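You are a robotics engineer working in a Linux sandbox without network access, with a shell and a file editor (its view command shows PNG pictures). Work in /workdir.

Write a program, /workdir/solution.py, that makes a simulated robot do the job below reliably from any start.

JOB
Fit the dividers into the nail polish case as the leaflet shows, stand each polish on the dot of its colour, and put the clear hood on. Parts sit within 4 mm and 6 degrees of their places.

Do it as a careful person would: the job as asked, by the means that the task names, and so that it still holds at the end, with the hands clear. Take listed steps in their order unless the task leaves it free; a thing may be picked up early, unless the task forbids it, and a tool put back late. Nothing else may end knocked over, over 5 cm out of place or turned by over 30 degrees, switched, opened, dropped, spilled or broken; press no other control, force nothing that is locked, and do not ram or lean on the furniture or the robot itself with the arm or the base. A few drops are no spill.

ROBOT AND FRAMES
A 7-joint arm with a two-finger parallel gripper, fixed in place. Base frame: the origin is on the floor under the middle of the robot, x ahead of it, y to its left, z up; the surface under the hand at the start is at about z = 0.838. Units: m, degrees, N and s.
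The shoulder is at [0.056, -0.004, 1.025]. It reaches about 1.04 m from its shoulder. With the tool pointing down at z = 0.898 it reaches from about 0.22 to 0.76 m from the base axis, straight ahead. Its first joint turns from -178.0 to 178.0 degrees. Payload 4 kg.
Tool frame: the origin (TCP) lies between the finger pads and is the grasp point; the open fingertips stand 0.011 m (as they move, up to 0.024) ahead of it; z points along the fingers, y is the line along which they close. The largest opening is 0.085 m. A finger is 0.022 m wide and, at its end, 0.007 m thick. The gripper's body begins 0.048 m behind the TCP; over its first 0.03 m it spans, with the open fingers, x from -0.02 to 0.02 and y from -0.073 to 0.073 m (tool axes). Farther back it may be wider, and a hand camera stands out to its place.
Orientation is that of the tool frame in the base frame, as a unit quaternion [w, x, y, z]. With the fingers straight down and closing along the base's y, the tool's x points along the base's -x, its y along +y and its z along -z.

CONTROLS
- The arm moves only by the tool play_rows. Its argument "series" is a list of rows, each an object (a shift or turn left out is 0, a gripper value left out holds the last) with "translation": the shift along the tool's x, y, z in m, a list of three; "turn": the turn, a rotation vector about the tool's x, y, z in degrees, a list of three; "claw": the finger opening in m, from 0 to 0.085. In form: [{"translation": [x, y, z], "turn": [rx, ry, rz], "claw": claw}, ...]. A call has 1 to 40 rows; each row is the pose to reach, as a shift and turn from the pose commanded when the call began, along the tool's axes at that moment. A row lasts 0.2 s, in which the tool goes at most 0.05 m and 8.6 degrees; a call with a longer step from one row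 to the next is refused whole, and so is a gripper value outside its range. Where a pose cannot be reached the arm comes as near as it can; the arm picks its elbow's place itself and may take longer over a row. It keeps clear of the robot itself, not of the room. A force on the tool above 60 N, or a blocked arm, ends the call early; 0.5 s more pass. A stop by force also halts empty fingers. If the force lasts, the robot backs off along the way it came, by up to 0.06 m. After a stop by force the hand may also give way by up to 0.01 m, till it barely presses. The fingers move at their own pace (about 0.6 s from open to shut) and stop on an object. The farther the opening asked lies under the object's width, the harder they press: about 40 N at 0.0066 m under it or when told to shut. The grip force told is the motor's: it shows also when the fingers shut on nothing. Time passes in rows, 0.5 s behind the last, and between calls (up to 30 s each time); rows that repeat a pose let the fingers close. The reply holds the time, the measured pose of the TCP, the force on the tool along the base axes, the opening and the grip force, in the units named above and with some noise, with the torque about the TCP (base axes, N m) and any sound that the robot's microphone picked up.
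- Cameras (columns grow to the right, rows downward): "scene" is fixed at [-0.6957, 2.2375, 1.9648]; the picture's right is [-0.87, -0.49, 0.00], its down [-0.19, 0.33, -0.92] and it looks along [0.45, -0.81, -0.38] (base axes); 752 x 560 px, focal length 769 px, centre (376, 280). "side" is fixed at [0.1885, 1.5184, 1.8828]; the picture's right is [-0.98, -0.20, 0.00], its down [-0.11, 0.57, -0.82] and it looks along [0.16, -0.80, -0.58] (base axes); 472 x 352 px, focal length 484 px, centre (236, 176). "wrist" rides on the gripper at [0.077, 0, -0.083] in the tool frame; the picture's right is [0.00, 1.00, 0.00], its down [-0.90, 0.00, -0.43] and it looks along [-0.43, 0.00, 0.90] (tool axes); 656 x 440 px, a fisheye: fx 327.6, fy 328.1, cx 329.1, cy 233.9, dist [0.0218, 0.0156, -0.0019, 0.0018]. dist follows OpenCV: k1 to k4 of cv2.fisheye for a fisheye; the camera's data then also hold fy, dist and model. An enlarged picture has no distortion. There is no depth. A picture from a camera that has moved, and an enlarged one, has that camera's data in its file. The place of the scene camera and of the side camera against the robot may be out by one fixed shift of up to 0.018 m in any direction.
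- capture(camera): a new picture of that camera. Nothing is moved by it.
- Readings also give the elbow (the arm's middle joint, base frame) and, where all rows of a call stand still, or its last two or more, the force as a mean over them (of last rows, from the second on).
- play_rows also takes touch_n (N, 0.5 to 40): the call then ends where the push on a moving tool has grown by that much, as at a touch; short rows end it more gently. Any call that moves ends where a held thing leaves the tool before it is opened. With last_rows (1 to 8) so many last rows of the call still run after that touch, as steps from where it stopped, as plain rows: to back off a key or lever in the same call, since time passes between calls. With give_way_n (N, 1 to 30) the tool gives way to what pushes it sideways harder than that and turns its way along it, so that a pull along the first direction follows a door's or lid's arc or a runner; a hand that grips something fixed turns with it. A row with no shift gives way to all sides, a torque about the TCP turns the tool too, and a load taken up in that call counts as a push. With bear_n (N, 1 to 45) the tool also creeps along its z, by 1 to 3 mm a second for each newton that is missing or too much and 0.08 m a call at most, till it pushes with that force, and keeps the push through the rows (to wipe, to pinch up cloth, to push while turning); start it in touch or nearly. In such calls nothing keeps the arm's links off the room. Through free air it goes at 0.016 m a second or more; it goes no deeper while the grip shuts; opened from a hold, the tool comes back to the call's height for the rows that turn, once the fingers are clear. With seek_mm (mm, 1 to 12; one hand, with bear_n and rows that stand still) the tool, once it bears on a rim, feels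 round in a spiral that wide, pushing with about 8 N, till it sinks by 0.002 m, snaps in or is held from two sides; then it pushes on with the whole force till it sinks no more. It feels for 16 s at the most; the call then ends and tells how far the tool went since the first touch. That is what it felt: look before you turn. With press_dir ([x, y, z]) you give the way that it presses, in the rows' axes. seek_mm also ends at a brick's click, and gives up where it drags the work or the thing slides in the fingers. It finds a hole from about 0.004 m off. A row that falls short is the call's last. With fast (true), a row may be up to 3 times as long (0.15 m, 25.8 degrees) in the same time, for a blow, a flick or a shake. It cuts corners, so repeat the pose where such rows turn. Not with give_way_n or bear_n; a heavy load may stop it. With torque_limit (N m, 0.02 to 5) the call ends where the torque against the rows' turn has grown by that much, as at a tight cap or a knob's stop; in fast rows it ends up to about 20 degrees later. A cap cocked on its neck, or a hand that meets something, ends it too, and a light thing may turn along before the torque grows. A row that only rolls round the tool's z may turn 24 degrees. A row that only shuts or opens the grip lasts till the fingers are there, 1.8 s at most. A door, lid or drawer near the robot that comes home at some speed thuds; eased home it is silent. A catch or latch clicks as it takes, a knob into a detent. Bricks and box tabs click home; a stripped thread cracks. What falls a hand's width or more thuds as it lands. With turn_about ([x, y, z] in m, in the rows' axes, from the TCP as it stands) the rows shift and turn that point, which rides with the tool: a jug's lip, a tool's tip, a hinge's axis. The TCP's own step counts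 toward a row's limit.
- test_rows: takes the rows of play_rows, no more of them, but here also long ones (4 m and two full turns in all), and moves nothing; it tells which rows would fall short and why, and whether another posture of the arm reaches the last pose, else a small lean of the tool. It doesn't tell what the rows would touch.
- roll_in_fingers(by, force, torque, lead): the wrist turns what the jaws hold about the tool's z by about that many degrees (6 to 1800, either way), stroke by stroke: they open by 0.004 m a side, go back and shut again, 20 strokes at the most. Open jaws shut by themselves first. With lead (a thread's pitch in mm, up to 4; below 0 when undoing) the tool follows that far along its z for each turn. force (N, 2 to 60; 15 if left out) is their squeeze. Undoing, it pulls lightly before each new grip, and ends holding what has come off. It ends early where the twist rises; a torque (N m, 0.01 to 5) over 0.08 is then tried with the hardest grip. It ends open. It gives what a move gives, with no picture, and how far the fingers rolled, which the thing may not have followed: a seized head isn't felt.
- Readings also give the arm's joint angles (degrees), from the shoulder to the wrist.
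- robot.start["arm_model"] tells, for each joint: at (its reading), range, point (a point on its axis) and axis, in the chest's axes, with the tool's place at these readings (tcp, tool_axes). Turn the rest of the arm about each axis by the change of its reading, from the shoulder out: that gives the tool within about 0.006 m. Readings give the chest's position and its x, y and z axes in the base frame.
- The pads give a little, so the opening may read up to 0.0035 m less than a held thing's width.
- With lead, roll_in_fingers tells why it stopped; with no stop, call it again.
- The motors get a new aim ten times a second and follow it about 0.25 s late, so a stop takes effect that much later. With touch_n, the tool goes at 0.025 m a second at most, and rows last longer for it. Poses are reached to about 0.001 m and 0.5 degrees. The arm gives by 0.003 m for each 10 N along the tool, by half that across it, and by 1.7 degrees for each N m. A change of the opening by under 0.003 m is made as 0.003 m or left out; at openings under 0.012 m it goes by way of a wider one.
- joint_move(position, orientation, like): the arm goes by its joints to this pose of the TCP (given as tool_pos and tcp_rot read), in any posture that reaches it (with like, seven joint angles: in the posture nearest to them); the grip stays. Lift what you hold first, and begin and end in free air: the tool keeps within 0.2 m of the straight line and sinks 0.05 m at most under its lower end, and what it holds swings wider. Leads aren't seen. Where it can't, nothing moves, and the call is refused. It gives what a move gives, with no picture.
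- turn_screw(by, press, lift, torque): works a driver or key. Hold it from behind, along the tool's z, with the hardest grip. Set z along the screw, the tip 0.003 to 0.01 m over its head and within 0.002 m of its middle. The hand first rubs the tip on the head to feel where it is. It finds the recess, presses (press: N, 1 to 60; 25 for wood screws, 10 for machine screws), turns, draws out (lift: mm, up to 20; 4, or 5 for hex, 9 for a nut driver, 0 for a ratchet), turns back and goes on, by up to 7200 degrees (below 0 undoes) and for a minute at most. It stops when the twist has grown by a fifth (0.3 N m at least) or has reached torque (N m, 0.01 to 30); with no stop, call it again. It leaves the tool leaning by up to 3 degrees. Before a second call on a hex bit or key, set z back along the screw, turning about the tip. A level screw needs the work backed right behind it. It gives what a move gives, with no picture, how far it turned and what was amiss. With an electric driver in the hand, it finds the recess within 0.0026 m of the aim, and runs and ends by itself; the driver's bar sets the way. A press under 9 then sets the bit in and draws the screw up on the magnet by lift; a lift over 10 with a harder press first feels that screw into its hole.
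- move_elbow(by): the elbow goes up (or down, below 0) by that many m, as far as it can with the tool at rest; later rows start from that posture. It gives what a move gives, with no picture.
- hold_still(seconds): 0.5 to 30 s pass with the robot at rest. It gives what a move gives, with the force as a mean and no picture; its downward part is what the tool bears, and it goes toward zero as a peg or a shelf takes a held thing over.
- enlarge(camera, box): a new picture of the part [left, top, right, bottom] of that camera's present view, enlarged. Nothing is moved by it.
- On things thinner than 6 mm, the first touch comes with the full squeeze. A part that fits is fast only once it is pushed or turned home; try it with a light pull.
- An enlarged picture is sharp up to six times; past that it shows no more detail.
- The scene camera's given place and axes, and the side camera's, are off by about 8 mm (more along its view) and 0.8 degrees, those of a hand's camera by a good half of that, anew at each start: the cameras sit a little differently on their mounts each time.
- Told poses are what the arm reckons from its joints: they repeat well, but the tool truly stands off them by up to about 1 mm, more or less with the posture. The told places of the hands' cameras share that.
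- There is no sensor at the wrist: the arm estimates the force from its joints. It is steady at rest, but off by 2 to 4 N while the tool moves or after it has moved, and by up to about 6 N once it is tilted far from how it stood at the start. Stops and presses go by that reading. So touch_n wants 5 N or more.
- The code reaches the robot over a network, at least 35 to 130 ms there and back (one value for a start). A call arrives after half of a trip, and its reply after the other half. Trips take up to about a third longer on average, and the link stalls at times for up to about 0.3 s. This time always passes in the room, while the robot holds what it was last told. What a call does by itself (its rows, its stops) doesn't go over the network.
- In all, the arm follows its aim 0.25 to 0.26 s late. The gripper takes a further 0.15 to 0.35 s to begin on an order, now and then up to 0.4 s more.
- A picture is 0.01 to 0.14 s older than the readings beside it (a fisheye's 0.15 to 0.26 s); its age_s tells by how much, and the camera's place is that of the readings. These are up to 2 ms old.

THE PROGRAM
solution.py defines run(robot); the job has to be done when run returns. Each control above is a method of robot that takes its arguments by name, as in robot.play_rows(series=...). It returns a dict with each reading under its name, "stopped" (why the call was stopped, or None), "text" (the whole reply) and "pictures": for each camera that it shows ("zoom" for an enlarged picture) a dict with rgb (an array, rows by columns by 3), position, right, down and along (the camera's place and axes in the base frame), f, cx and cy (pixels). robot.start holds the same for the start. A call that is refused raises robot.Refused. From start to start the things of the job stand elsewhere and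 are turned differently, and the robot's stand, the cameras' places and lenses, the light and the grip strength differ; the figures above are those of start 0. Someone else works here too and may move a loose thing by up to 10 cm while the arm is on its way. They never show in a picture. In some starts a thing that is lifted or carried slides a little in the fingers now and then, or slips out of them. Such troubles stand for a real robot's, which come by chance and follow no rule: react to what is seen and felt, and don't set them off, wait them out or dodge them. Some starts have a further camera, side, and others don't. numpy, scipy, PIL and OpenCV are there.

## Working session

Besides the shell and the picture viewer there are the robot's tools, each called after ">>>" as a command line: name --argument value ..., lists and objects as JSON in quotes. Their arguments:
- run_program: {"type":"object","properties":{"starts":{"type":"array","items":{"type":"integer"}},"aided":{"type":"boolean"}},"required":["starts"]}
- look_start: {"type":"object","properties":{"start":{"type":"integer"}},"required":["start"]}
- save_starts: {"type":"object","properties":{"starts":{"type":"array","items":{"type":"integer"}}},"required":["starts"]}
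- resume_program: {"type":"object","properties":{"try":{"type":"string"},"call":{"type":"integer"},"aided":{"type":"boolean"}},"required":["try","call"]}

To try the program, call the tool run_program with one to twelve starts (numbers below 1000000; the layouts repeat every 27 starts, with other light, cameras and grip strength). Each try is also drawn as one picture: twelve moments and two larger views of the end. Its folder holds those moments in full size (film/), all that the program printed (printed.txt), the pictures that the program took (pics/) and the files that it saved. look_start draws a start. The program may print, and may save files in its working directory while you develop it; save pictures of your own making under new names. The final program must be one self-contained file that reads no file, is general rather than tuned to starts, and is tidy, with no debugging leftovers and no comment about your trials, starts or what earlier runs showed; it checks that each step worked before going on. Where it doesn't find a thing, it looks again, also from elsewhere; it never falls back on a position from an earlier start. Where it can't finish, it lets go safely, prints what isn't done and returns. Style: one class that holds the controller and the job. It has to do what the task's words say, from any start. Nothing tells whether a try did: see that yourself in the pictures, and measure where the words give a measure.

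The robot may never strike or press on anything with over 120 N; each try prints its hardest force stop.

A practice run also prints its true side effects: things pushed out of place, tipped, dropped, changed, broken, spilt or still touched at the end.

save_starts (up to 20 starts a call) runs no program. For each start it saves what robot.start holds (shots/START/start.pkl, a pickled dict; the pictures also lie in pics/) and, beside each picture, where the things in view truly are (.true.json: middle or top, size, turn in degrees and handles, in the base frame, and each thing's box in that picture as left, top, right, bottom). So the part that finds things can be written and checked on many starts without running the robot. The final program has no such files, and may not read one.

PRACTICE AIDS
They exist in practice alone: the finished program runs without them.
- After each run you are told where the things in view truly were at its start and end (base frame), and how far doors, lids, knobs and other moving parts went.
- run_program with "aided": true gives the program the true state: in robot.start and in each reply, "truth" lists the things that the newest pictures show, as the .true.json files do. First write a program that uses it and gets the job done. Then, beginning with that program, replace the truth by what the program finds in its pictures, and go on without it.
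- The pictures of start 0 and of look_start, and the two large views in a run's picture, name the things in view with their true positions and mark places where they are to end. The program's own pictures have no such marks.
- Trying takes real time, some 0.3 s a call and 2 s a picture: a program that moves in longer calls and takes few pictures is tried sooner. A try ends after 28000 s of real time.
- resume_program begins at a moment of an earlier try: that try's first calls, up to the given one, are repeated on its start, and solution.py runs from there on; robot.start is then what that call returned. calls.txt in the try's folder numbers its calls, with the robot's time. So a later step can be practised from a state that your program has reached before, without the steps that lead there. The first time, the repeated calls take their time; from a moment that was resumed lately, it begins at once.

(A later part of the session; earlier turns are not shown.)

```bash
cd /workdir && cat src/e_plan.py
```

```text
# ------------------------------------------------------------------ planning

SPARE = 0.014
TIGHT = 0.2


def seat_of(name):
    """Where a part belongs, in the case's axes."""
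    kind, side = kind_of(name), 1 if name.endswith('1') else -1
    if kind in DOTS:
        return flat_pose(*PITCH * DOTS[kind], 0.0, 0.0)
    if kind == 'grey':
        return flat_pose(0.0, side * SLOT['brown'], 0.0, 0.0)
    return flat_pose(side * SLOT['grey'], 0.0, 0.0, np.pi / 2) if kind == 'brown' else np.eye(4)


def rise_of(name):
    """How high over a place a part is brought before it is lowered."""
    return 0.075 if kind_of(name) in LENGTH else 0.09


def turns_of(name, frame):
    """The turns about its own z that leave a part the same."""
    count = 2 if name not in DOTS else 24 if tilt_of(frame) < 10 else 72
    return np.array([flat_pose(0, 0, 0, 2 * np.pi * k / count) for k in range(count)])


def grasp_at(point, width, inset, axes, cost, dip=0.0):
    """A way to hold a part, with the fingertips by inset beyond a point of it; they go on by dip till they touch down."""
    return Record(tool=pose(point - (reach_of_tips(width) - inset) * axes[:, 2], axes), width=width, cost=cost, dip=dip)


def grasps_of(name, frame):
    """Ways to hold a part, with the tool's pose in the part's axes."""
    def leaning(lean, yaw=0):
        return hand_axes(np.radians(yaw), np.radians(lean))

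    if name == 'hood':
        return [grasp_at((KNOB_TOP - 0.009) * UP, 2 * KNOB, 0.010 - abs(lean) / 7000, leaning(lean, yaw), 0.0)
                for yaw in range(0, 180, 15) for lean in range(-40, 41, 10)]
    if has_fallen(name, frame):
        by_faces = [grasp_at(np.array([x, 0, WALL]), PLATE, inset, leaning(lean), 40 * abs(x) - 60 * inset, 0.0015)
                    for x in (-0.04, 0.0, 0.04) for lean in range(-30, 31, 10) for inset in (0.018, 0.013, 0.008)]
        return by_faces + [grasp_at(MIDDLE + [x, 0, 0], WALL, 0.0, spin([np.pi / 2, 0, 0]) @ leaning(0, yaw), 30 * abs(x), 0.002)
                           for x in np.linspace(-1, 1, 15) * (LENGTH[kind_of(name)] / 2 - 0.003) for yaw in (0, 180)]
    if name not in DOTS:
        return [grasp_at((WALL - 0.008) * UP, PLATE, inset, leaning(lean), -60 * inset)
                for lean in range(-30, 31, 5) for inset in (0.014, 0.009)]
    widest = 45 if tilt_of(frame) < 10 else 130
    grasps = [grasp_at(height * UP, width, inset, leaning(lean), cost - 60 * inset) for lean in range(-widest, widest + 1, 5)
              for height, width, cost in ((0.058, 0.016, 0.0), (0.016, 0.0296, 0.3)) for inset in (0.010, 0.007, 0.004)]
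    if tilt_of(frame) > 45:
        grasps += [grasp_at(0.007 * UP, 0.0296, 0.005, leaning(side * lean), 0.6) for side in (-1, 1) for lean in range(115, 181, 5)]
    return grasps


def ease_of(room, things, name, frame, tools, rises, width):
    """How easily the open hand comes down its rise to each pose on a part: 1 is with comfort, 0 means touching."""
    balls = hand_balls(width + SPARE) + [0, 0, reach_of_tips(width) - reach_of_tips(width + SPARE), 0]
    others = {other: place for other, place in things.items() if other != name}
    ease = np.minimum(slack(tools) / 6, 3.0)
    for part in (0.0, 1.0, 0.5, 0.25, 0.75, 0.12):
        alive = ease > TIGHT
        if alive.any():
            raised = tools[alive]
            raised[:, :3, 3] += part * rises[alive]
            ease[alive] = np.min([ease[alive], slack(raised) / 6, room_at(room, others, raised, balls) / 0.01,
                                  3.0 * (room_at(None, {name: frame}, raised, balls) > 0.007)], 0)
    return ease


def best_turns(room, things, name, frame, grasps, slanting=False):
    """For each grasp of a part at this pose: the best merit, its ease, and the turn of the part that gives it.
    The hand comes straight down or, slanting, along its fingers."""
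    turns, found = turns_of(name, frame), []
    for grasp in grasps:
        tools = frame @ turns @ grasp.tool
        rises = -0.12 * tools[:, :3, 2] if slanting else np.tile(rise_of(name) * UP, (len(tools), 1))
        ease = ease_of(room, things, name, frame, tools, rises, grasp.width)
        awkward = (np.degrees(np.arccos(np.clip(-tools[:, 2, 2], -1, 1))) / 35) ** 1.5 + (joints_for(tools)[6] / 130) ** 2
        merit = 10 * np.minimum(ease, 1) + np.minimum(ease, 2) - awkward - 2 * slanting
        k = np.argmax(merit)
        found.append(Record(grasp=grasp, merit=merit[k], ease=ease[k], turn=turns[k], rise=rises[k]))
    return [option for option in found if option.ease > TIGHT]


def plan_move(room, things, name, goals, slanting=False):
    """The best way to take a part to one of the goals, given as (pose, cost), or None."""
    grasps = grasps_of(name, things[name])
    picks = {id(pick.grasp): pick for pick in best_turns(room, things, name, things[name], grasps, slanting)}
    plans = []
    for goal, cost in goals:
        for put in best_turns(room, things, name, goal, [pick.grasp for pick in picks.values()]):
            pick = picks[id(put.grasp)]
            plans.append(Record(name=name, grasp=put.grasp, pick=pick.turn, rise=pick.rise, put=put.turn, goal=goal,
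                                ease=min(pick.ease, put.ease), merit=pick.merit + put.merit - cost - put.grasp.cost))
    return best_of(plans)


def ease_in(plan):
    return plan.ease if plan else 0.0


def best_of(plans):
    return max(filter(None, plans), key=lambda plan: plan.merit, default=None)


def resting_places(room, things, name):
    """Goals on the bare counter: upright, or for a lying bottle also lying another way."""
    frame, others = things[name], {other: place for other, place in things.items() if other != name}
    upright = flat_pose(*frame[:2, 3], COUNTER, azimuth(frame[:3, 0]))
    goals = [(shifted(upright, shift), 1.5 + 3 * np.linalg.norm(shift)) for shift in free_spots(room, others, upright, name, 4)]
    if tilt_of(frame) > 45:
        for turn in (-np.pi / 2, np.pi / 2):
            lying = lying_polish(frame[:3, 3], azimuth(frame[:3, 3] - SHOULDER) + turn)
            goals += [(shifted(lying, shift), 8.0) for shift in free_spots(room, others, lying, name, 1)]
    return goals


def ledges_of(hood):
    """Poses in which a divider lies flat on the hood, its top edge standing out so far that its faces can be pinched."""
    outs = [heading(k * np.pi / 2) for k in range(4)]
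    return [hood @ pose(out * (abs(out) @ HOOD + 0.014 - WALL) + (HOOD[2] + PLATE / 2) * UP,
                        np.column_stack([np.cross(UP, out), UP, out])) for out in outs]


def plan_rescue(room, things, name, seat):
    """The next move for a fallen divider: by its faces to its seat, else by its edges onto the hood,
    which may first have to go to a place with room beside it."""
    def onward(there):
        return plan_move(room, there, name, [(seat, 0.0)], slanting=True)

    plan = onward(things)
    if ease_in(plan) > 0.45 or 'hood' not in things:
        return plan
    on_hood = things[name][2, 3] > COUNTER + HOOD[2]
    for hood, _ in [(things['hood'], 0.0)] + ([] if on_hood else resting_places(room, things, 'hood')):
        there = {**things, 'hood': hood}
        nexts = [(ledge, onward({**there, name: ledge})) for ledge in ledges_of(hood)]
        laying = plan_move(room, there, name, [(ledge, -then.merit) for ledge, then in nexts if ease_in(then) > 0.6], slanting=True)
        if laying and hood is not things['hood']:
            laying = plan_move(room, things, 'hood', [(hood, 0.0)])
        if ease_in(laying) > max(ease_in(plan), 0.3):
            return laying
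    return plan


def plan_shove(room, things, name):
    """The best way to slide a fallen divider lengthwise into the open with the shut fingers, or None."""
    frame, others = things[name], {other: place for other, place in things.items() if other != name}
    half, balls, plans = LENGTH[kind_of(name)] / 2, thing_balls(name), []
    for sign, length in product((-1, 1), (0.03, 0.06, 0.09, 0.12)):
        way = sign * heading(azimuth(frame[:3, 0]))
        slid = np.array([shifted(frame, part * length * way + 0.008 * UP) for part in np.linspace(0, 1, 40)])
        gaps, ending = room_at(room, others, slid, balls), carry(np.linalg.inv(room.row), slid[-1, :3, 3])
        if gaps.min() < min(gaps[0], 0.0) - 0.003 or ending[1] < -0.2:
            continue
        over = carry(slid[-1], MIDDLE) + reach_of_tips(WALL) * UP
        hands = np.array([pose(over, hand_axes(azimuth(way) + yaw)) for yaw in (0, np.pi)])
        gain = 100 * np.clip(room_at(room, others, hands, hand_balls(WALL + SPARE)).max(), -0.02, 0.02) + 4 * length
        for height, aside, yaw in product((0.005, 0.011, 0.017, 0.029), (-0.007, 0.0, 0.007), np.arange(4) * np.pi / 2):
            end = carry(frame, np.array([-sign * half, 0.0, height])) + aside * np.cross(UP, way)
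            start = pose(end - 0.02 * way + reach_of_tips(0.0) * UP, hand_axes(azimuth(way) + yaw))
            tools = np.array([shifted(start, part * shift) for shift in (0.09 * UP, (length + 0.01) * way) for part in np.linspace(0, 1, 12)])
            ease = min(slack(tools).min() / 6, room_at(room, others, tools, hand_balls(0.0)).min() / 0.01, 1.0)
            plans.append(Record(start=start, shift=(length + 0.01) * way, ease=ease,
                                merit=ease + gain - 20 * (abs(height - WALL / 2) + abs(aside))))
    return best_of([plan for plan in plans if plan.ease > TIGHT])


def plan_way(room, things, name, seat):
    """The best plan that brings a part to its seat, if one is given, or else to a better place on the counter."""
    if has_fallen(name, things[name]):
        return plan_rescue(room, things, name, seat)
    goals = [] if seat is None else [(seat, 0.0)]
    plan = plan_move(room, things, name, goals) if goals else None
    if not goals or name in DOTS and ease_in(plan) < 1:
        goals += resting_places(room, things, name)
        plan = plan_move(room, things, name, goals)
    if name in DOTS and ease_in(plan) < 0.8:
        plan = best_of([plan, plan_move(room, things, name, goals, slanting=True)])
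    return plan


def plan_route(room, things, start, end, balls):
    """The lowest way from start to end on which the balls keep clear of everything, and its ease."""
    def drawn_in(tool, z, radius):
        offset = level(tool[:3, 3] - SHOULDER, 0.0)
        return pose(level(SHOULDER + unit(offset) * min(np.linalg.norm(offset), radius), z), tool[:3, :3])

    def upright(tool):
        turn = np.arccos(np.clip(-tool[2, 2], -1, 1)) * unit(np.cross(tool[:3, 2], -UP))
        return pose(tool[:3, 3], spin(turn) @ tool[:3, :3])

    ends = np.array([start, end])
    room_at_ends, leeway = room_at(room, things, ends, balls) - 0.002, min(slack(ends).min() - 3, 3)
    routes = []
    for lift, radius, levelled in product((0.0, 0.03, 0.06, 0.11, 0.18), (1.0, 0.58, 0.48), (False, True)):
        heights = np.maximum(ends[:, 2, 3], min(ends[:, 2, 3].min() + lift, 1.18))
        first, last = (drawn_in(tool, z, radius) for tool, z in zip(ends, heights))
        stops = [first, upright(first), upright(last), last] if levelled else [first, last]
        path = straight(start, first) + [tool for a, b in zip(stops, stops[1:]) for tool in [a] + swung(a, b)]
        path += [last] + straight(last, end)
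        dense = np.array([tool for a, b in zip([start] + path, path) for tool in straight(a, b, 0.012, 3.0)])
        wanted = np.minimum(0.035, np.min(room_at_ends + 0.25 * np.linalg.norm(dense[:, None, :3, 3] - ends[:, :3, 3], axis=-1), 1))
        ease = 1 + min(np.min((room_at(room, things, dense, balls) - wanted) / np.maximum(wanted, 0.01)),
                       (slack(dense).min() - leeway) / 8)
        routes.append((min(ease, 1) - 0.01 * len(routes), path))
        if ease >= 0.95:
            break
    return max(routes, key=lambda route: route[0])
```

```bash
cd /workdir && sed -n 1,330p src/f_robot.py
```

```text
# ------------------------------------------------------------------ the controller and the job

STEPS = ['grey 1', 'grey 2', 'brown 1', 'brown 2', *DOTS, 'hood']
EYE_HEIGHT = 1.27
# Where the camera goes for a survey: along the row, and away from the robot.
SURVEY = [[(x, -0.13) for x in np.linspace(-0.42, 0.42, 7)], [(x, 0.07) for x in np.linspace(0.42, -0.42, 7)]]
# Views of the case that tell the camera's error: the hand's yaw and lean, the distance, the place in the picture.
CHECKS = [(0, 20, 0.44, 15, -28), (0, 20, 0.44, 15, 28), (-90, 0, 0.25, 12, 18), (-90, 10, 0.28, 18, -8),
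          (0, 15, 0.28, 18, -22), (0, 15, 0.26, 14, 22), (90, 10, 0.28, 18, 8), (90, 0, 0.25, 12, -18)]
# Shifts in mm along a part's axes, and turns in degrees, that are tried when a part doesn't go in.
FEELERS = [(0, 0, 0), (-1.2, 0, 0), (1.2, 0, 0), (0, 1.4, 0), (0, -1.4, 0), (0, 0, 1.2), (0, 0, -1.2), (-2.4, 0, 0), (2.4, 0, 0)]


class Fitter:
    """Drives the robot through the job. A step that fails raises RuntimeError."""

    def __init__(self, robot):
        self.robot = robot
        self.lens = robot.start['pictures']['wrist']
        self.mount, self.balance = np.zeros(6), np.full(3, 1 / 170)
        self.things, self.seated, self.held = {}, {}, None
        self.row = self.room = self.way_out = None
        self.take(robot.start)
        self.aimed = self.tool

    # -------------------------------------------------------------- moving

    def take(self, reply):
        w, x, y, z = reply['tcp_rot']
        self.tool = pose(reply['tool_pos'], Rotation.from_quat([x, y, z, w]).as_matrix())
        self.opening, self.joints = reply['grip_width'], np.array(reply['joint angles'])
        self.last = reply  #D
        return reply.get('stopped')

    def play(self, poses, claw=None, **options):
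        """Go through the poses; gives why the arm stopped early, if it did."""
        while poses:
            rows = []
            for target in poses[:40]:
                change = np.linalg.inv(self.aimed) @ target
                turn = np.degrees(turn_of(change[:3, :3]))
                rows.append({'translation': change[:3, 3].tolist(), 'turn': turn.tolist()})
                if claw is not None:
                    rows[-1]['claw'] = float(claw)
                if np.linalg.norm(turn) > 150:
                    break
            stop = self.take(self.robot.play_rows(series=rows, **options))
            if self.held and self.opening < self.held.width - 0.0035:
                name, self.held, self.aimed = self.held.name, None, self.tool
                note('LOST', name, self.tool, stop)  #D
                raise RuntimeError(f'the {name} part slipped out of the fingers')
            miss = change_between(target, self.tool)
            near = np.linalg.norm(miss[:3]) < 0.006 and np.linalg.norm(miss[3:]) < np.radians(3)
            self.aimed = nudged(target, 0.25 * miss) if near and not stop else self.tool
            note('   play', len(rows), (target[:3, 3] * 1e3).round(1), 'err', ((self.tool[:3, 3] - target[:3, 3]) * 1e3).round(1), np.degrees(np.linalg.norm(miss[3:])).round(1), 'F', self.last['contact_force'], 'w', self.opening, self.last['grip_force'], 'q', self.joints.round().astype(int), stop or '', self.last.get('sound', ''))  #D
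            if stop or not near:
                return stop or 'the arm fell short'
            poses = poses[len(rows):]
        return None

    def move(self, poses, claw=None, **options):
        stop = self.play(poses + poses[-1:], claw, **options)
        if stop:
            raise RuntimeError(stop)

    def glide(self, target, step=0.02, claw=None, **options):
        self.move(straight(self.aimed, target, step), claw, **options)

    def set_fingers(self, opening):
        self.play([self.aimed] * 3, max(opening, 0.0))

    def try_travel(self, target, claw=None):
        """Go to a pose through free space; tells whether there was a way."""
        if np.linalg.norm(change_between(self.aimed, target) * [1, 1, 1, 0.15, 0.15, 0.15]) < 0.015:
            self.glide(target, 0.01, claw)
            return True
        balls = hand_balls(max(self.opening, claw or 0.0))
        if self.held:
            carried = thing_balls(self.held.name)
            balls = np.vstack([balls, np.column_stack([carry(self.held.frame, carried[:, :3]), carried[:, 3]])])
        ease, path = plan_route(self.room, self.things, self.aimed, target, balls)
        note('  route', ease, len(path))  #D
        if ease > 0.1:
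            self.move(path, claw)
        return ease > 0.1

    def travel(self, target, claw=None):
        if not self.try_travel(target, claw):
            raise RuntimeError('there is no clear way')

    def straighten(self):
        """In free air, bring the elbow back over the wrist, where the plans expect it."""
        if abs(self.joints[2]) > 35:
            x, y, z, w = Rotation.from_matrix(self.tool[:3, :3]).as_quat()
            try:
                self.take(self.robot.joint_move(position=self.tool[:3, 3].tolist(), orientation=[w, x, y, z],
                                                like=joints_for(self.tool).tolist()))
            except self.robot.Refused:
                self.take(self.robot.move_elbow(by=0.3))
                note('   refused')  #D
            note('   straighten', self.joints.round())  #D
            self.aimed = self.tool

    def rise_over(self, place):
        """Bring the camera to a place high over the counter, if the arm reaches it."""
        tools = [tool for tool in (eye_pose(level(place, EYE_HEIGHT), 0, lean) for lean in range(20, 55, 5)) if slack(tool) > 8]
        if not tools:
            return False
        try:
            arrived = self.try_travel(tools[0], None if self.held else OPEN)
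        except RuntimeError as trouble:
            note('rise_over', trouble)  #D
            if 'body' not in str(trouble) and 'fell short' not in str(trouble):
                raise
            arrived = False
        if self.tool[2, 3] > 1.1:
            self.straighten()
        return arrived

    # -------------------------------------------------------------- seeing

    def look(self):
        return read_view(self.robot.capture(camera='wrist')['pictures']['wrist'], self.mount, self.balance, self.opening)

    def zoom(self, points):
        eye, lens = nudged(self.tool @ pose(CAMERA, CAMERA_AXES), self.mount), self.lens
        pixels = project(Record(place=eye[:3, 3], axes=eye[:3, :3], fx=lens['f'], fy=lens['fy'], cx=lens['cx'],
                                cy=lens['cy'], dist=np.array(lens['dist'])), points)
        size = np.array(lens['rgb'].shape[1::-1])
        low = np.clip(pixels.min(0) - 6, 0, size - 60)
        high = np.clip(pixels.max(0) + 6, low + 60, size)
        reply = self.robot.enlarge(camera='wrist', box=[int(v) for v in (*low, *high)])
        return read_view(reply['pictures']['zoom'], self.mount, self.balance, self.opening)

    def look_for_case(self, place, reach):
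        """Look down from a place, set the colours by the pale counter, and give the best (score, pose) of the case."""
        if not self.rise_over(place):
            return 0.0, None, None
        view = self.look()
        colours = view.rgb.reshape(-1, 3)
        view.balance = self.balance = np.float32(1 / np.median(colours[colours.min(1) > 90], 0))
        return *find_case([view], place + 0.1 * unit(place - SHOULDER), reach)[0], view

    def find_work(self):
        """Find the case, and learn from it how the camera sits on the hand."""
        angles = np.linspace(0, -azimuth(self.tool[:3, 3]), 20)
        self.move([flat_pose(0, 0, 0, angle) @ self.aimed for angle in angles], OPEN)
        self.glide(pose(level(self.tool[:3, 3], EYE_HEIGHT - 0.09), self.tool[:3, :3]), 0.04)
        self.glide(nudged(self.aimed, [0, 0, 0, 0, 0, np.radians(self.joints[6])]))
        for angle in np.radians([0, 45, -45, 90, -90]):
            score, case, _ = self.look_for_case(SHOULDER + 0.42 * heading(angle), 0.35)
            note('case', np.degrees(angle), score, case)  #D
            if score > 0.5:
                break
        else:
            raise RuntimeError('the case is not in sight')
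        score, case, overview = self.look_for_case(case[:3, 3] - 0.1 * unit(level(case[:3, 3] - SHOULDER, 0)), 0.15)
        if score < 0.5:
            raise RuntimeError('the case is not where it was seen')
        views = []
        for yaw, lean, distance, up, side in CHECKS:
            axes = hand_axes(azimuth(case[:3, 3] - SHOULDER) + np.radians(yaw), np.radians(lean))
            ray = axes @ Rotation.from_euler('yx', [up, side], degrees=True).apply(CAMERA_AXES[:, 2])
            tool = pose(case[:3, 3] - distance * ray - axes @ CAMERA, axes)
            if slack(tool) > 3:
                self.move(swung(self.aimed, tool))
                views.append(self.zoom(carry(case, bounds('case'))))
        self.glide(shifted(self.aimed, 0.14 * UP), 0.04)
        found = calibrate(views, case, self.mount)
        if found is None:
            raise RuntimeError('the views of the case disagree')
        self.mount, self.things['case'] = found
        aim(overview, self.mount)
        self.row = find_row([overview], found[1])
        note('mount', (self.mount[:3] * 1e3).round(2), np.degrees(self.mount[3:]).round(2), found[1], 'row', self.row)  #D

    def inspect(self, spot, reach):
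        """Enlarged views of a spot from several sides."""
        x, y, _ = carry(np.linalg.inv(self.row), spot)
        eyes = np.clip([[x - 0.11, y - 0.1, 0], [x + 0.11, y - 0.1, 0], [x, y + 0.03, 0]], [-0.5, -0.14, 0], [0.5, 0.07, 0])
        box = level(spot, FLOOR) + corners((-reach, reach), (-reach, reach), (0, 0.05))
        return [self.zoom(box) for eye in carry(self.row, eyes) if self.rise_over(eye)]

    def on_counter(self, frame):
        x, y, _ = carry(np.linalg.inv(self.row), frame[:3, 3])
        return abs(x) < 0.62 and -0.36 < y < 0.3

    def find_bottle(self, views, colour):
        found = [item for item in find_polish(views, colour, self.row[:3, 3], 0.6, self.things) if self.on_counter(item[1])]
        for score, frame in found[:6]:
            note('candidate', colour, score, frame)  #D
            if score > 0.05 and (score < 0.3 or colour == 'white'):
                spot = carry(frame, 0.03 * UP)
                close = self.inspect(spot, 0.06)
                score, frame = polish_at(close, colour, carry(frame, MIDDLE), COUNTER + 0.004) if close else (0.0, None)
                note('  inspected', score, frame)  #D
            if score > (0.15 if colour == 'white' else 0.22):
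                self.things[colour] = settled(colour, frame)
                return

    def find_near(self, name, spot):
        """Look closely for a part that may lie any way round near a spot; tells whether it is there."""
        close = self.inspect(spot, 0.1)
        score, frame = find_fallen(close, kind_of(name), spot, 0.09, self.things) if close else (0.0, None)
        note('near', name, spot.round(3), score, frame)  #D
        if score < 0.26:
            return False
        self.things[name] = settled(kind_of(name), frame)
        self.count_if_seated(name)
        return True

    def count_if_seated(self, name):
        frame, seat = self.things[name], self.things['case'] @ seat_of(name)
        if np.linalg.norm((seat - frame)[:3, 3]) < 0.0035 and tilt_of(frame) < 2.5:
            self.things[name], self.seated[name] = seat, seat_of(name)

    def seek(self, name, spot):
        """Find a part anew that has left its known place for somewhere near the spot."""
        del self.things[name]
        if name == 'hood' or not self.find_near(name, spot):
            raise RuntimeError(f'the {name} part is not where it should be')

    def find_stray(self, views, name):
        """Look for a part that is not where such parts rest: wherever the views hint at it, in the case and in the rack."""
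        found = [find_fallen(nearest_views(views, centre, 5), kind_of(name), centre, 0.2, self.things, 10)
                 for centre in carry(self.row, corners((-0.3, 0.0, 0.3), (-0.06,), (0.0,))) if nearest_views(views, centre, 5)]
        note('stray', name, [(round(float(score), 2), frame[:3, 3].round(3)) for score, frame in found])  #D
        score, frame = ranked(found)[0]
        spots = [carry(frame, MIDDLE)] * int(score > 0.08) + [self.things['case'][:3, 3], carry(self.row, np.array([0.17, 0.0, 0.0]))]
        any(self.find_near(name, spot) for spot in spots)

    def find_spare_dividers(self, views, kind):
        """Find the dividers of a kind that stand ready. One that doesn't is left the earlier turn."""
        def in_rack(frame):
            return self.room is None or any(np.linalg.norm((frame - slot)[:2, 3]) < 0.005 for slot in self.room.fixed.values())

        missing = [name for name in (f'{kind} 2', f'{kind} 1') if name not in self.things]
        if missing:
            centre = carry(self.row, np.array([0.22, 0.0, 0.0]))
            found = [(score, frame) for score, frame in find_dividers(views, kind, centre, 0.25, 8)
                     if all(distance_to(name, place, frame[:3, 3] + 0.02 * UP) > 0.01 for name, place in self.things.items())]
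            note(kind, [round(float(score), 2) for score, _ in found])  #D
            frames = [frame for score, frame in found if score > (0.3 if in_rack(frame) else 0.6)][:len(missing)]
            self.things.update(zip(missing, sorted(frames, key=lambda frame: -np.linalg.norm((frame - self.row)[:3, 3]))))

    def still_stands(self, views, name):
        """Whether a spare divider is seen upright where it was."""
        frame = self.things[name]
        if kind_of(name) not in LENGTH or has_fallen(name, frame):
            return False
        seen, support = fit(nearest_views(views, frame[:3, 3], 3), frame, cues_of(kind_of(name)), [4, 3, 0.5, 2, 0.1, 2])
        return support > 0.55 and np.linalg.norm(change_between(frame, seen)[:3]) < 0.003

    def search_hood(self, views):
        """Find the hood. Unless the views show it plainly where it was left, look closely: it may lean on something."""
        self.seated.pop('hood', None)
        known = self.things.pop('hood', None)
        for score, frame in find_hood(views, self.row[:3, 3], 0.55)[:3]:
            note('hood', score, frame)  #D
            undisturbed = self.room is None or known is not None and np.linalg.norm((known - frame)[:3, 3]) < 0.005
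            if score < 0.26 or not undisturbed:
                close = self.inspect(frame[:3, 3], 0.12)
                score, frame = find_leaning_hood(close, frame) if close else (0.0, None)
                note('  leaning hood', score, frame)  #D
                if score < 0.42:
                    continue
            self.things['hood'] = frame
            return
        raise RuntimeError('the hood is not in sight')

    def case_is_covered(self):
        points = carry(self.things['hood'], thing_balls('hood')[:, :3])
        return np.all(abs(carry(np.linalg.inv(self.things['case']), points)[:, :2]) < RIM - PLATE, 1).any()

    def survey(self):
        """Look over the counter: where each part is, and which space is free."""
        views = []
        for eyes in SURVEY:
            views += [self.look() for x, y in eyes if self.rise_over(carry(self.row, np.array([x, y, 0.0])))]
            if self.room is None:
                self.row = find_row(views, self.things['case'])
        mark_ground(views, self.row)
        self.search_hood(views)
        if self.case_is_covered():
            with suppress(RuntimeError):
                self.search_case()
        elif self.room is not None:
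            self.search_case()
            self.review()
        self.things = {name: frame for name, frame in self.things.items()
                       if name in ('case', 'hood', *self.seated) or self.still_stands(views, name)}
        for kind in LENGTH:
            self.find_spare_dividers(views, kind)
        for colour in DOTS:
            if colour not in self.things:
                self.find_bottle(views, colour)
        for name in [name for name in STEPS[:-1] if name not in self.things][:4]:
            self.find_stray(views, name)
        if self.room is None:
            self.room = new_room(self.row)
            self.room.fixed = {f'rack {name}': self.things[name] for name in STEPS[:4] if name in self.things}
        self.room.fixed = {name: frame for name, frame in self.room.fixed.items() if kind_of(name) == 'rack'}
        carve(self.room, views, self.things)
        dump('room.pk', (self.room, self.things, self.row, self.mount, self.balance, Rec.n))  #D

    def measure(self, views, name):
        """The pose of a resting part, if the views show it about where it should be."""
        kind, frame = kind_of(name), self.things[name]
        fitted, support = fit(views, frame, cues_of(kind), doubt_about(name, frame))
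        colour = contrast(views, fitted, polish_outline, name) if name in DOTS else 1.0
        note('again', name, support, colour, change_text(frame, fitted), fitted)  #D
        pale = name == 'white' and distance_to('case', self.things['case'], carry(frame, MIDDLE)) < 0.025
        least = 0.55 if kind in LENGTH and not has_fallen(name, frame) else 0.32
        return fitted if support > least and colour > (0.05 if pale else 0.22) else None

    def find_again(self, name):
        """Measure a resting part from where the hand is now."""
        fitted = self.measure([self.zoom(carry(self.things[name], bounds(name, 0.012)))], name)
        if fitted is None:
            raise RuntimeError(f'the {name} part is not where it should be')
        self.things[name] = fitted
        return fitted

    def set_case(self, frame):
        self.things['case'] = frame
        self.things.update({name: frame @ seat for name, seat in self.seated.items()})

    def uncovered(self, view):
```

```bash
cd /workdir && sed -n 330,641p src/f_robot.py
```

```text
    def uncovered(self, view):
        return hidden(view, {self.held.name: self.tool @ self.held.frame}) if self.held and self.held.name != 'hood' else view

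    def hand_is_upright(self):
        return tilt_of(self.tool) > 145

    def find_case_again(self, least=0.35, frame=None):
        """The case as it is seen from where the hand is now, if it is about where it was, or at the given pose."""
        frame = self.things['case'] if frame is None else frame
        view = hidden(self.uncovered(self.zoom(carry(frame, bounds('case')))),
                      {name: frame @ seat for name, seat in self.seated.items() if name != 'hood'})
        fitted, support = fit([view], frame, cues_of('case'), [1.5, 1.5, 0.01, 0.01, 0.01, 1])
        note('case again', support, change_text(frame, fitted), fitted)  #D
        if support < least or np.linalg.norm(fitted[:3, 3] - frame[:3, 3]) > 0.0035:
            return None
        if self.hand_is_upright():
            self.set_case(fitted)
        return fitted

    def search_case(self):
        """Find the case anew from high above, and from both sides, as a held part hides what lies straight ahead."""
        place, views = self.things['case'][:3, 3], []
        for side in (0.12, -0.12, 0.0, 0.2, -0.2):
            if self.rise_over(place - 0.1 * self.row[:3, 1] + side * self.row[:3, 0]):
                views.append(self.uncovered(self.look()))
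                score, frame = find_case(views, place, 0.16, self.seated)[0] if len(views) > 1 else (0.0, None)
                note('search case', score, frame)  #D
                if score > 0.25 and self.find_case_again(0.33, frame) is not None:
                    return
        raise RuntimeError('the case is not in sight')

    def review(self):
        """Look at the parts in the case from two sides, and strike those that are not in their places off the list."""
        views, place = [], self.things['case'][:3, 3]
        for side in (-0.07, 0.07):
            tool = eye_pose(level(place - 0.04 * self.row[:3, 1] + side * self.row[:3, 0], 1.17), 0, 20)
            self.travel(tool, OPEN)
            views.append(self.zoom(carry(self.things['case'], bounds('hood', 0.005))))
        if self.find_case_again(0.5) is None:
            self.search_case()
        for name in [name for name in self.seated if name in DOTS]:
            frame = self.measure([hidden(view, self.in_front(view, name)) for view in views], name)
            self.check_seat(name, self.things['case'], frame)

    def in_front(self, view, name):
        """The case's other bottles that stand nearer to the camera."""
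        distances = {other: np.linalg.norm(self.things[other][:3, 3] - view.place) for other in self.seated if other in DOTS}
        return {other: self.things[other] for other, distance in distances.items() if distance < distances[name]}

    def find_in_hand(self):
        held = self.held
        frame = self.tool @ held.frame
        fitted, score = find_held(self.zoom(carry(frame, bounds(held.name, 0.012))), held.name, frame, held.width)
        note('in hand', held.name, score, change_text(self.tool, fitted @ np.linalg.inv(frame) @ self.tool), fitted)  #D
        if score < 0.25:
            raise RuntimeError(f'the {held.name} part is not in the fingers as it should be')
        held.frame = np.linalg.inv(self.tool) @ fitted

    # -------------------------------------------------------------- handling

    def note_bump(self):
        """Remember that the fingertips met something here."""
        for side in (-1, 1):
            tip = [0, side * (self.opening / 2 + 0.004), reach_of_tips(self.opening), 0, 0, 0]
            self.room.fixed[f'bump {len(self.room.fixed)}'] = nudged(self.tool, tip)
        note('BUMP', self.tool)  #D

    def shove(self, name):
        """Slide a fallen divider to where the fingers can get at it."""
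        plan = plan_shove(self.room, self.things, name)
        if plan is None:
            raise RuntimeError(f'the fingers cannot get at the {name} part')
        note('SHOVE', name, plan.start, plan.shift.round(3), plan.ease)  #D
        self.travel(shifted(plan.start, 0.09 * UP), 0.0)
        self.glide(shifted(plan.start, 0.05 * UP), 0.01)
        if self.play(straight(self.aimed, shifted(plan.start, -0.001 * UP), 0.005), touch_n=7):
            self.note_bump()
        elif self.play(straight(self.aimed, shifted(self.aimed, plan.shift), 0.005), touch_n=10):
            self.note_bump()
        spot = carry(self.things[name], MIDDLE) + level(self.tool[:3, 3] - plan.start[:3, 3], 0.0)
        self.glide(shifted(self.aimed, -0.004 * unit(plan.shift)))
        self.glide(shifted(self.aimed, 0.09 * UP), 0.01)
        self.seek(name, spot)

    def pick(self, plan):
        """Take a part and lift it; tells whether the plan still held when the part was seen from close by."""
        name, width, hold, rise = plan.name, plan.grasp.width, plan.pick @ plan.grasp.tool, plan.rise
        self.travel(shifted(self.things[name] @ hold, rise), width + 0.04)
        view = self.zoom(carry(self.things[name], bounds(name, 0.012)))
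        frame = self.measure([view], name)
        if frame is None:
            self.seek(name, carry(self.things[name], MIDDLE))
            return False
        if width == PLATE and not has_fallen(name, frame):
            frame, _ = fit([view], frame, edge_on_cues(kind_of(name)), [2.5, 0.3, 0.05, 0.2, 0.05, 0.2])
        self.things[name], target = frame, frame @ hold
        if ease_of(self.room, self.things, name, frame, target[None], rise[None], width)[0] < min(0.45, plan.ease - 0.1):
            return False
        self.way_out = shifted(target, rise)
        self.glide(shifted(target, 0.8 * rise), 0.01, width + SPARE)
        if self.play(straight(self.aimed, nudged(target, [0, 0, plan.grasp.dip, 0, 0, 0]), 0.005), touch_n=8):
            if change_between(self.tool, target)[2] > 0.0015:
                self.note_bump()
                self.glide(self.way_out, 0.01)
                self.way_out = None
                return False
        self.set_fingers(width - 0.008)
        if not max(width - 0.005, 0.002) < self.opening < width + 0.003:
            self.set_fingers(width + SPARE)
            raise RuntimeError(f'the fingers missed the {name} part')
        slip = change_between(self.tool, target) * [1, 0, 1, 0, 1, 0]
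        self.held = Record(name=name, width=width, origin=frame, frame=nudged(np.eye(4), slip) @ np.linalg.inv(plan.grasp.tool))
        del self.things[name]
        self.glide(shifted(self.aimed, 0.015 * unit(rise) + 0.005 * UP), 0.005)
        self.glide(self.way_out, 0.015)
        self.way_out = None
        return True

    def holding_over(self, goal, height):
        return shifted(goal, height * UP) @ np.linalg.inv(self.held.frame)

    def best_turn(self, goal):
        """The goal, turned so that the hand has the most room there with the part as it is held; or None."""
        grasp = Record(tool=np.linalg.inv(self.held.frame), width=self.held.width)
        options = best_turns(self.room, self.things, self.held.name, shifted(goal, 0.002 * UP), [grasp])
        return options[0].turn if options else None

    def lower(self, goal):
        """Lower the held part toward the goal till it touches; gives how high over it it stopped."""
        self.play(straight(self.aimed, self.holding_over(goal, -0.007), 0.002), touch_n=7)
        height = (self.tool @ self.held.frame)[2, 3] - goal[2, 3]
        note('lowered', height)  #D
        return height

    def let_go(self, frame):
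        name, width = self.held.name, self.held.width
        self.things[name], self.held = frame, None
        self.set_fingers(width + SPARE)
        self.glide(shifted(self.aimed, 0.03 * UP), 0.01)
        self.glide(shifted(self.aimed, (rise_of(name) - 0.03) * UP), 0.02, width + (SPARE if name in DOTS else 0.04))

    def put_aside(self, goals):
        """Set the held part down on the counter, at the first of the goals where the hand has room."""
        name = self.held.name
        for goal in goals:
            turn = self.best_turn(goal)
            if turn is None or not self.try_travel(self.holding_over(goal @ turn, rise_of(name))):
                continue
            self.find_in_hand()
            self.glide(self.holding_over(goal @ turn, 0.8 * rise_of(name)), 0.01)
            self.glide(self.holding_over(goal @ turn, 0.015), 0.005, touch_n=8)
            if self.lower(goal @ turn) < (0.016 if name in DOTS else 0.008):
                self.let_go(goal)
                return self.find_again(name)
            self.glide(self.holding_over(goal @ turn, rise_of(name)), 0.01)
        raise RuntimeError(f'there is no place for the {name} part')

    def line_up(self, in_doubt):
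        """Bring the held part over its seat, by fresh pictures of the case and of the part; gives the seat's pose.
        A hand that leans far sees little of the case, so that any doubt is then settled from above."""
        name, searched = self.held.name, False
        for _ in range(5):
            turn = self.best_turn(self.things['case'] @ seat_of(name))
            if turn is None:
                break
            self.travel(self.holding_over(self.things['case'] @ seat_of(name) @ turn, rise_of(name)))
            self.find_in_hand()
            if self.hand_is_upright():
                sure = self.find_case_again(0.35 if searched else 0.5) is not None
            else:
                sure = searched or not in_doubt and self.find_case_again(0.4) is not None
            if not sure:
                self.search_case()
                searched = True
                continue
            goal = self.things['case'] @ seat_of(name) @ turn
            miss = change_between(self.aimed, self.holding_over(goal, rise_of(name)))
            if np.linalg.norm(miss[:3]) < 0.004 and np.linalg.norm(miss[3:]) < np.radians(3):
                return goal
        raise RuntimeError(f'the {name} part cannot be brought over its place')

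    def put_in(self):
        name, blocked = self.held.name, 0
        for _ in FEELERS:
            x, y, turn = FEELERS[blocked]
            goal = nudged(self.line_up(blocked > 0), [x / 1000, y / 1000, 0, 0, 0, np.radians(turn)])
            self.glide(self.holding_over(goal, 0.93 * rise_of(name)), 0.01)
            self.play(straight(self.aimed, self.holding_over(goal, WALL + 0.006), 0.005), touch_n=8)
            height = self.lower(goal)
            if -0.0055 < height < 0.012:
                break
            blocked += height > 0
            self.glide(self.holding_over(goal, rise_of(name)), 0.01)
        else:
            raise RuntimeError(f'the {name} part does not go in')
        self.let_go(self.things['case'] @ seat_of(name))
        self.seated[name] = seat_of(name)
        case = self.find_case_again()
        if case is None:
            self.search_case()
            case = self.things['case']
        self.check_seat(name, case, self.find_again(name))

    def check_seat(self, name, case, frame):
        """Strike a part off the list if it is not seen close enough to its place in the case."""
        miss = 1.0 if frame is None else np.linalg.norm(change_between(case @ seat_of(name), frame)[:3])
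        note('SEAT', name, miss * 1e3)  #D
        if miss > 0.003:
            del self.seated[name]
            self.things[name] = self.things[name] if frame is None else frame

    def next_move(self, name):
        """The plan that seats a part, or that first moves it, or a part in its way, to a better place."""
        seat = self.things['case'] @ seat_of(name)
        plan = plan_way(self.room, self.things, name, seat)
        distances = {other: distance_to(other, frame, self.things[name][:3, 3] + 0.015 * UP) for other, frame in self.things.items()
                     if other not in (name, 'case', *self.seated) and not has_fallen(other, frame)}
        for other in sorted(distances, key=distances.get):
            if ease_in(plan) > (TIGHT if has_fallen(name, self.things[name]) else 0.7) or distances[other] > 0.1:
                break
            rest = {key: frame for key, frame in self.things.items() if key != other}
            if ease_in(plan_way(self.room, rest, name, seat)) > ease_in(plan) + 0.25:
                aside = plan_way(self.room, self.things, other, None)
                plan = aside if ease_in(aside) > ease_in(plan) + 0.1 else plan
        if plan:
            plan.seats = plan.goal is seat
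            note('PLAN', plan.name, 'seat' if plan.seats else plan.goal, plan_text(plan, self.things), plan.rise.round(3))  #D
        return plan

    def do_step(self, name):
        for _ in range(10):
            if name not in self.things:
                raise RuntimeError(f'the {name} part is not in sight')
            if name in self.seated:
                return
            plan = self.next_move(name)
            if plan is None and has_fallen(name, self.things[name]):
                self.shove(name)
            elif plan is None:
                raise RuntimeError(f'the hand has no room to take the {name} part')
            elif self.pick(plan):
                self.put_in() if plan.seats else self.put_aside([plan.goal])
        raise RuntimeError(f'the {name} part could not be fitted')

    def uncover_case(self):
        """Take off a hood that lies on the case without closing it, and look afresh."""
        for _ in range(4):
            plan = plan_way(self.room, self.things, 'hood', None)
            if plan is None:
                break
            note('UNCOVER', plan.goal, plan_text(plan, self.things))  #D
            if self.pick(plan):
                self.put_aside([plan.goal])
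                return self.survey()
        raise RuntimeError('the hand has no room to take the hood off')

    def back_off(self):
        """After trouble: draw the hand out, and set down what the fingers still hold."""
        above = shifted(self.aimed, np.clip(1.07 - self.aimed[2, 3], 0.0, 0.1) * UP)
        self.play(straight(self.aimed, above if self.way_out is None else self.way_out, 0.01))
        self.way_out = None
        if self.held:
            name = self.held.name
            goals = resting_places(self.room, {**self.things, name: self.held.origin}, name)
            self.put_aside([self.held.origin] + [goal for goal, _ in goals])

    def give_up(self):
        """Leave the hand empty and clear. A part that finds no place is set down on whatever is under it."""
        with suppress(Exception):
            self.back_off()
        if self.held:
            with suppress(Exception):
                self.play(straight(self.aimed, pose(level(self.aimed[:3, 3], COUNTER), self.aimed[:3, :3]), 0.004), touch_n=6)
                self.let_go(self.tool @ self.held.frame)

    def assemble(self):
        if self.row is None:
            self.find_work()
        self.survey()
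        if len(self.seated) == len(STEPS) - 1:
            self.count_if_seated('hood')
        if 'hood' in self.seated:
            return
        if self.case_is_covered():
            self.uncover_case()
        for name in STEPS[:-1]:
            self.do_step(name)
        self.review()
        for name in STEPS:
            self.do_step(name)

    def work(self):
        """Do the job; after trouble, look afresh and go on, as long as that leads anywhere."""
        setbacks = Counter()
        while setbacks[len(self.seated)] < 5:
            try:
                if setbacks:
                    self.back_off()
                self.assemble()
                print('The case is assembled.')
                return
            except Exception as trouble:
                print(f'Trouble: {trouble}')
                note('TROUBLE', trouble, '' if type(trouble) is RuntimeError else __import__('traceback').format_exc())  #D
                self.look()  #D
                setbacks[len(self.seated)] += 1
        self.give_up()
        print('Not done:', ', '.join(name for name in STEPS if name not in self.seated) or 'the last check')


def run(robot):
    Fitter(robot).work()
```

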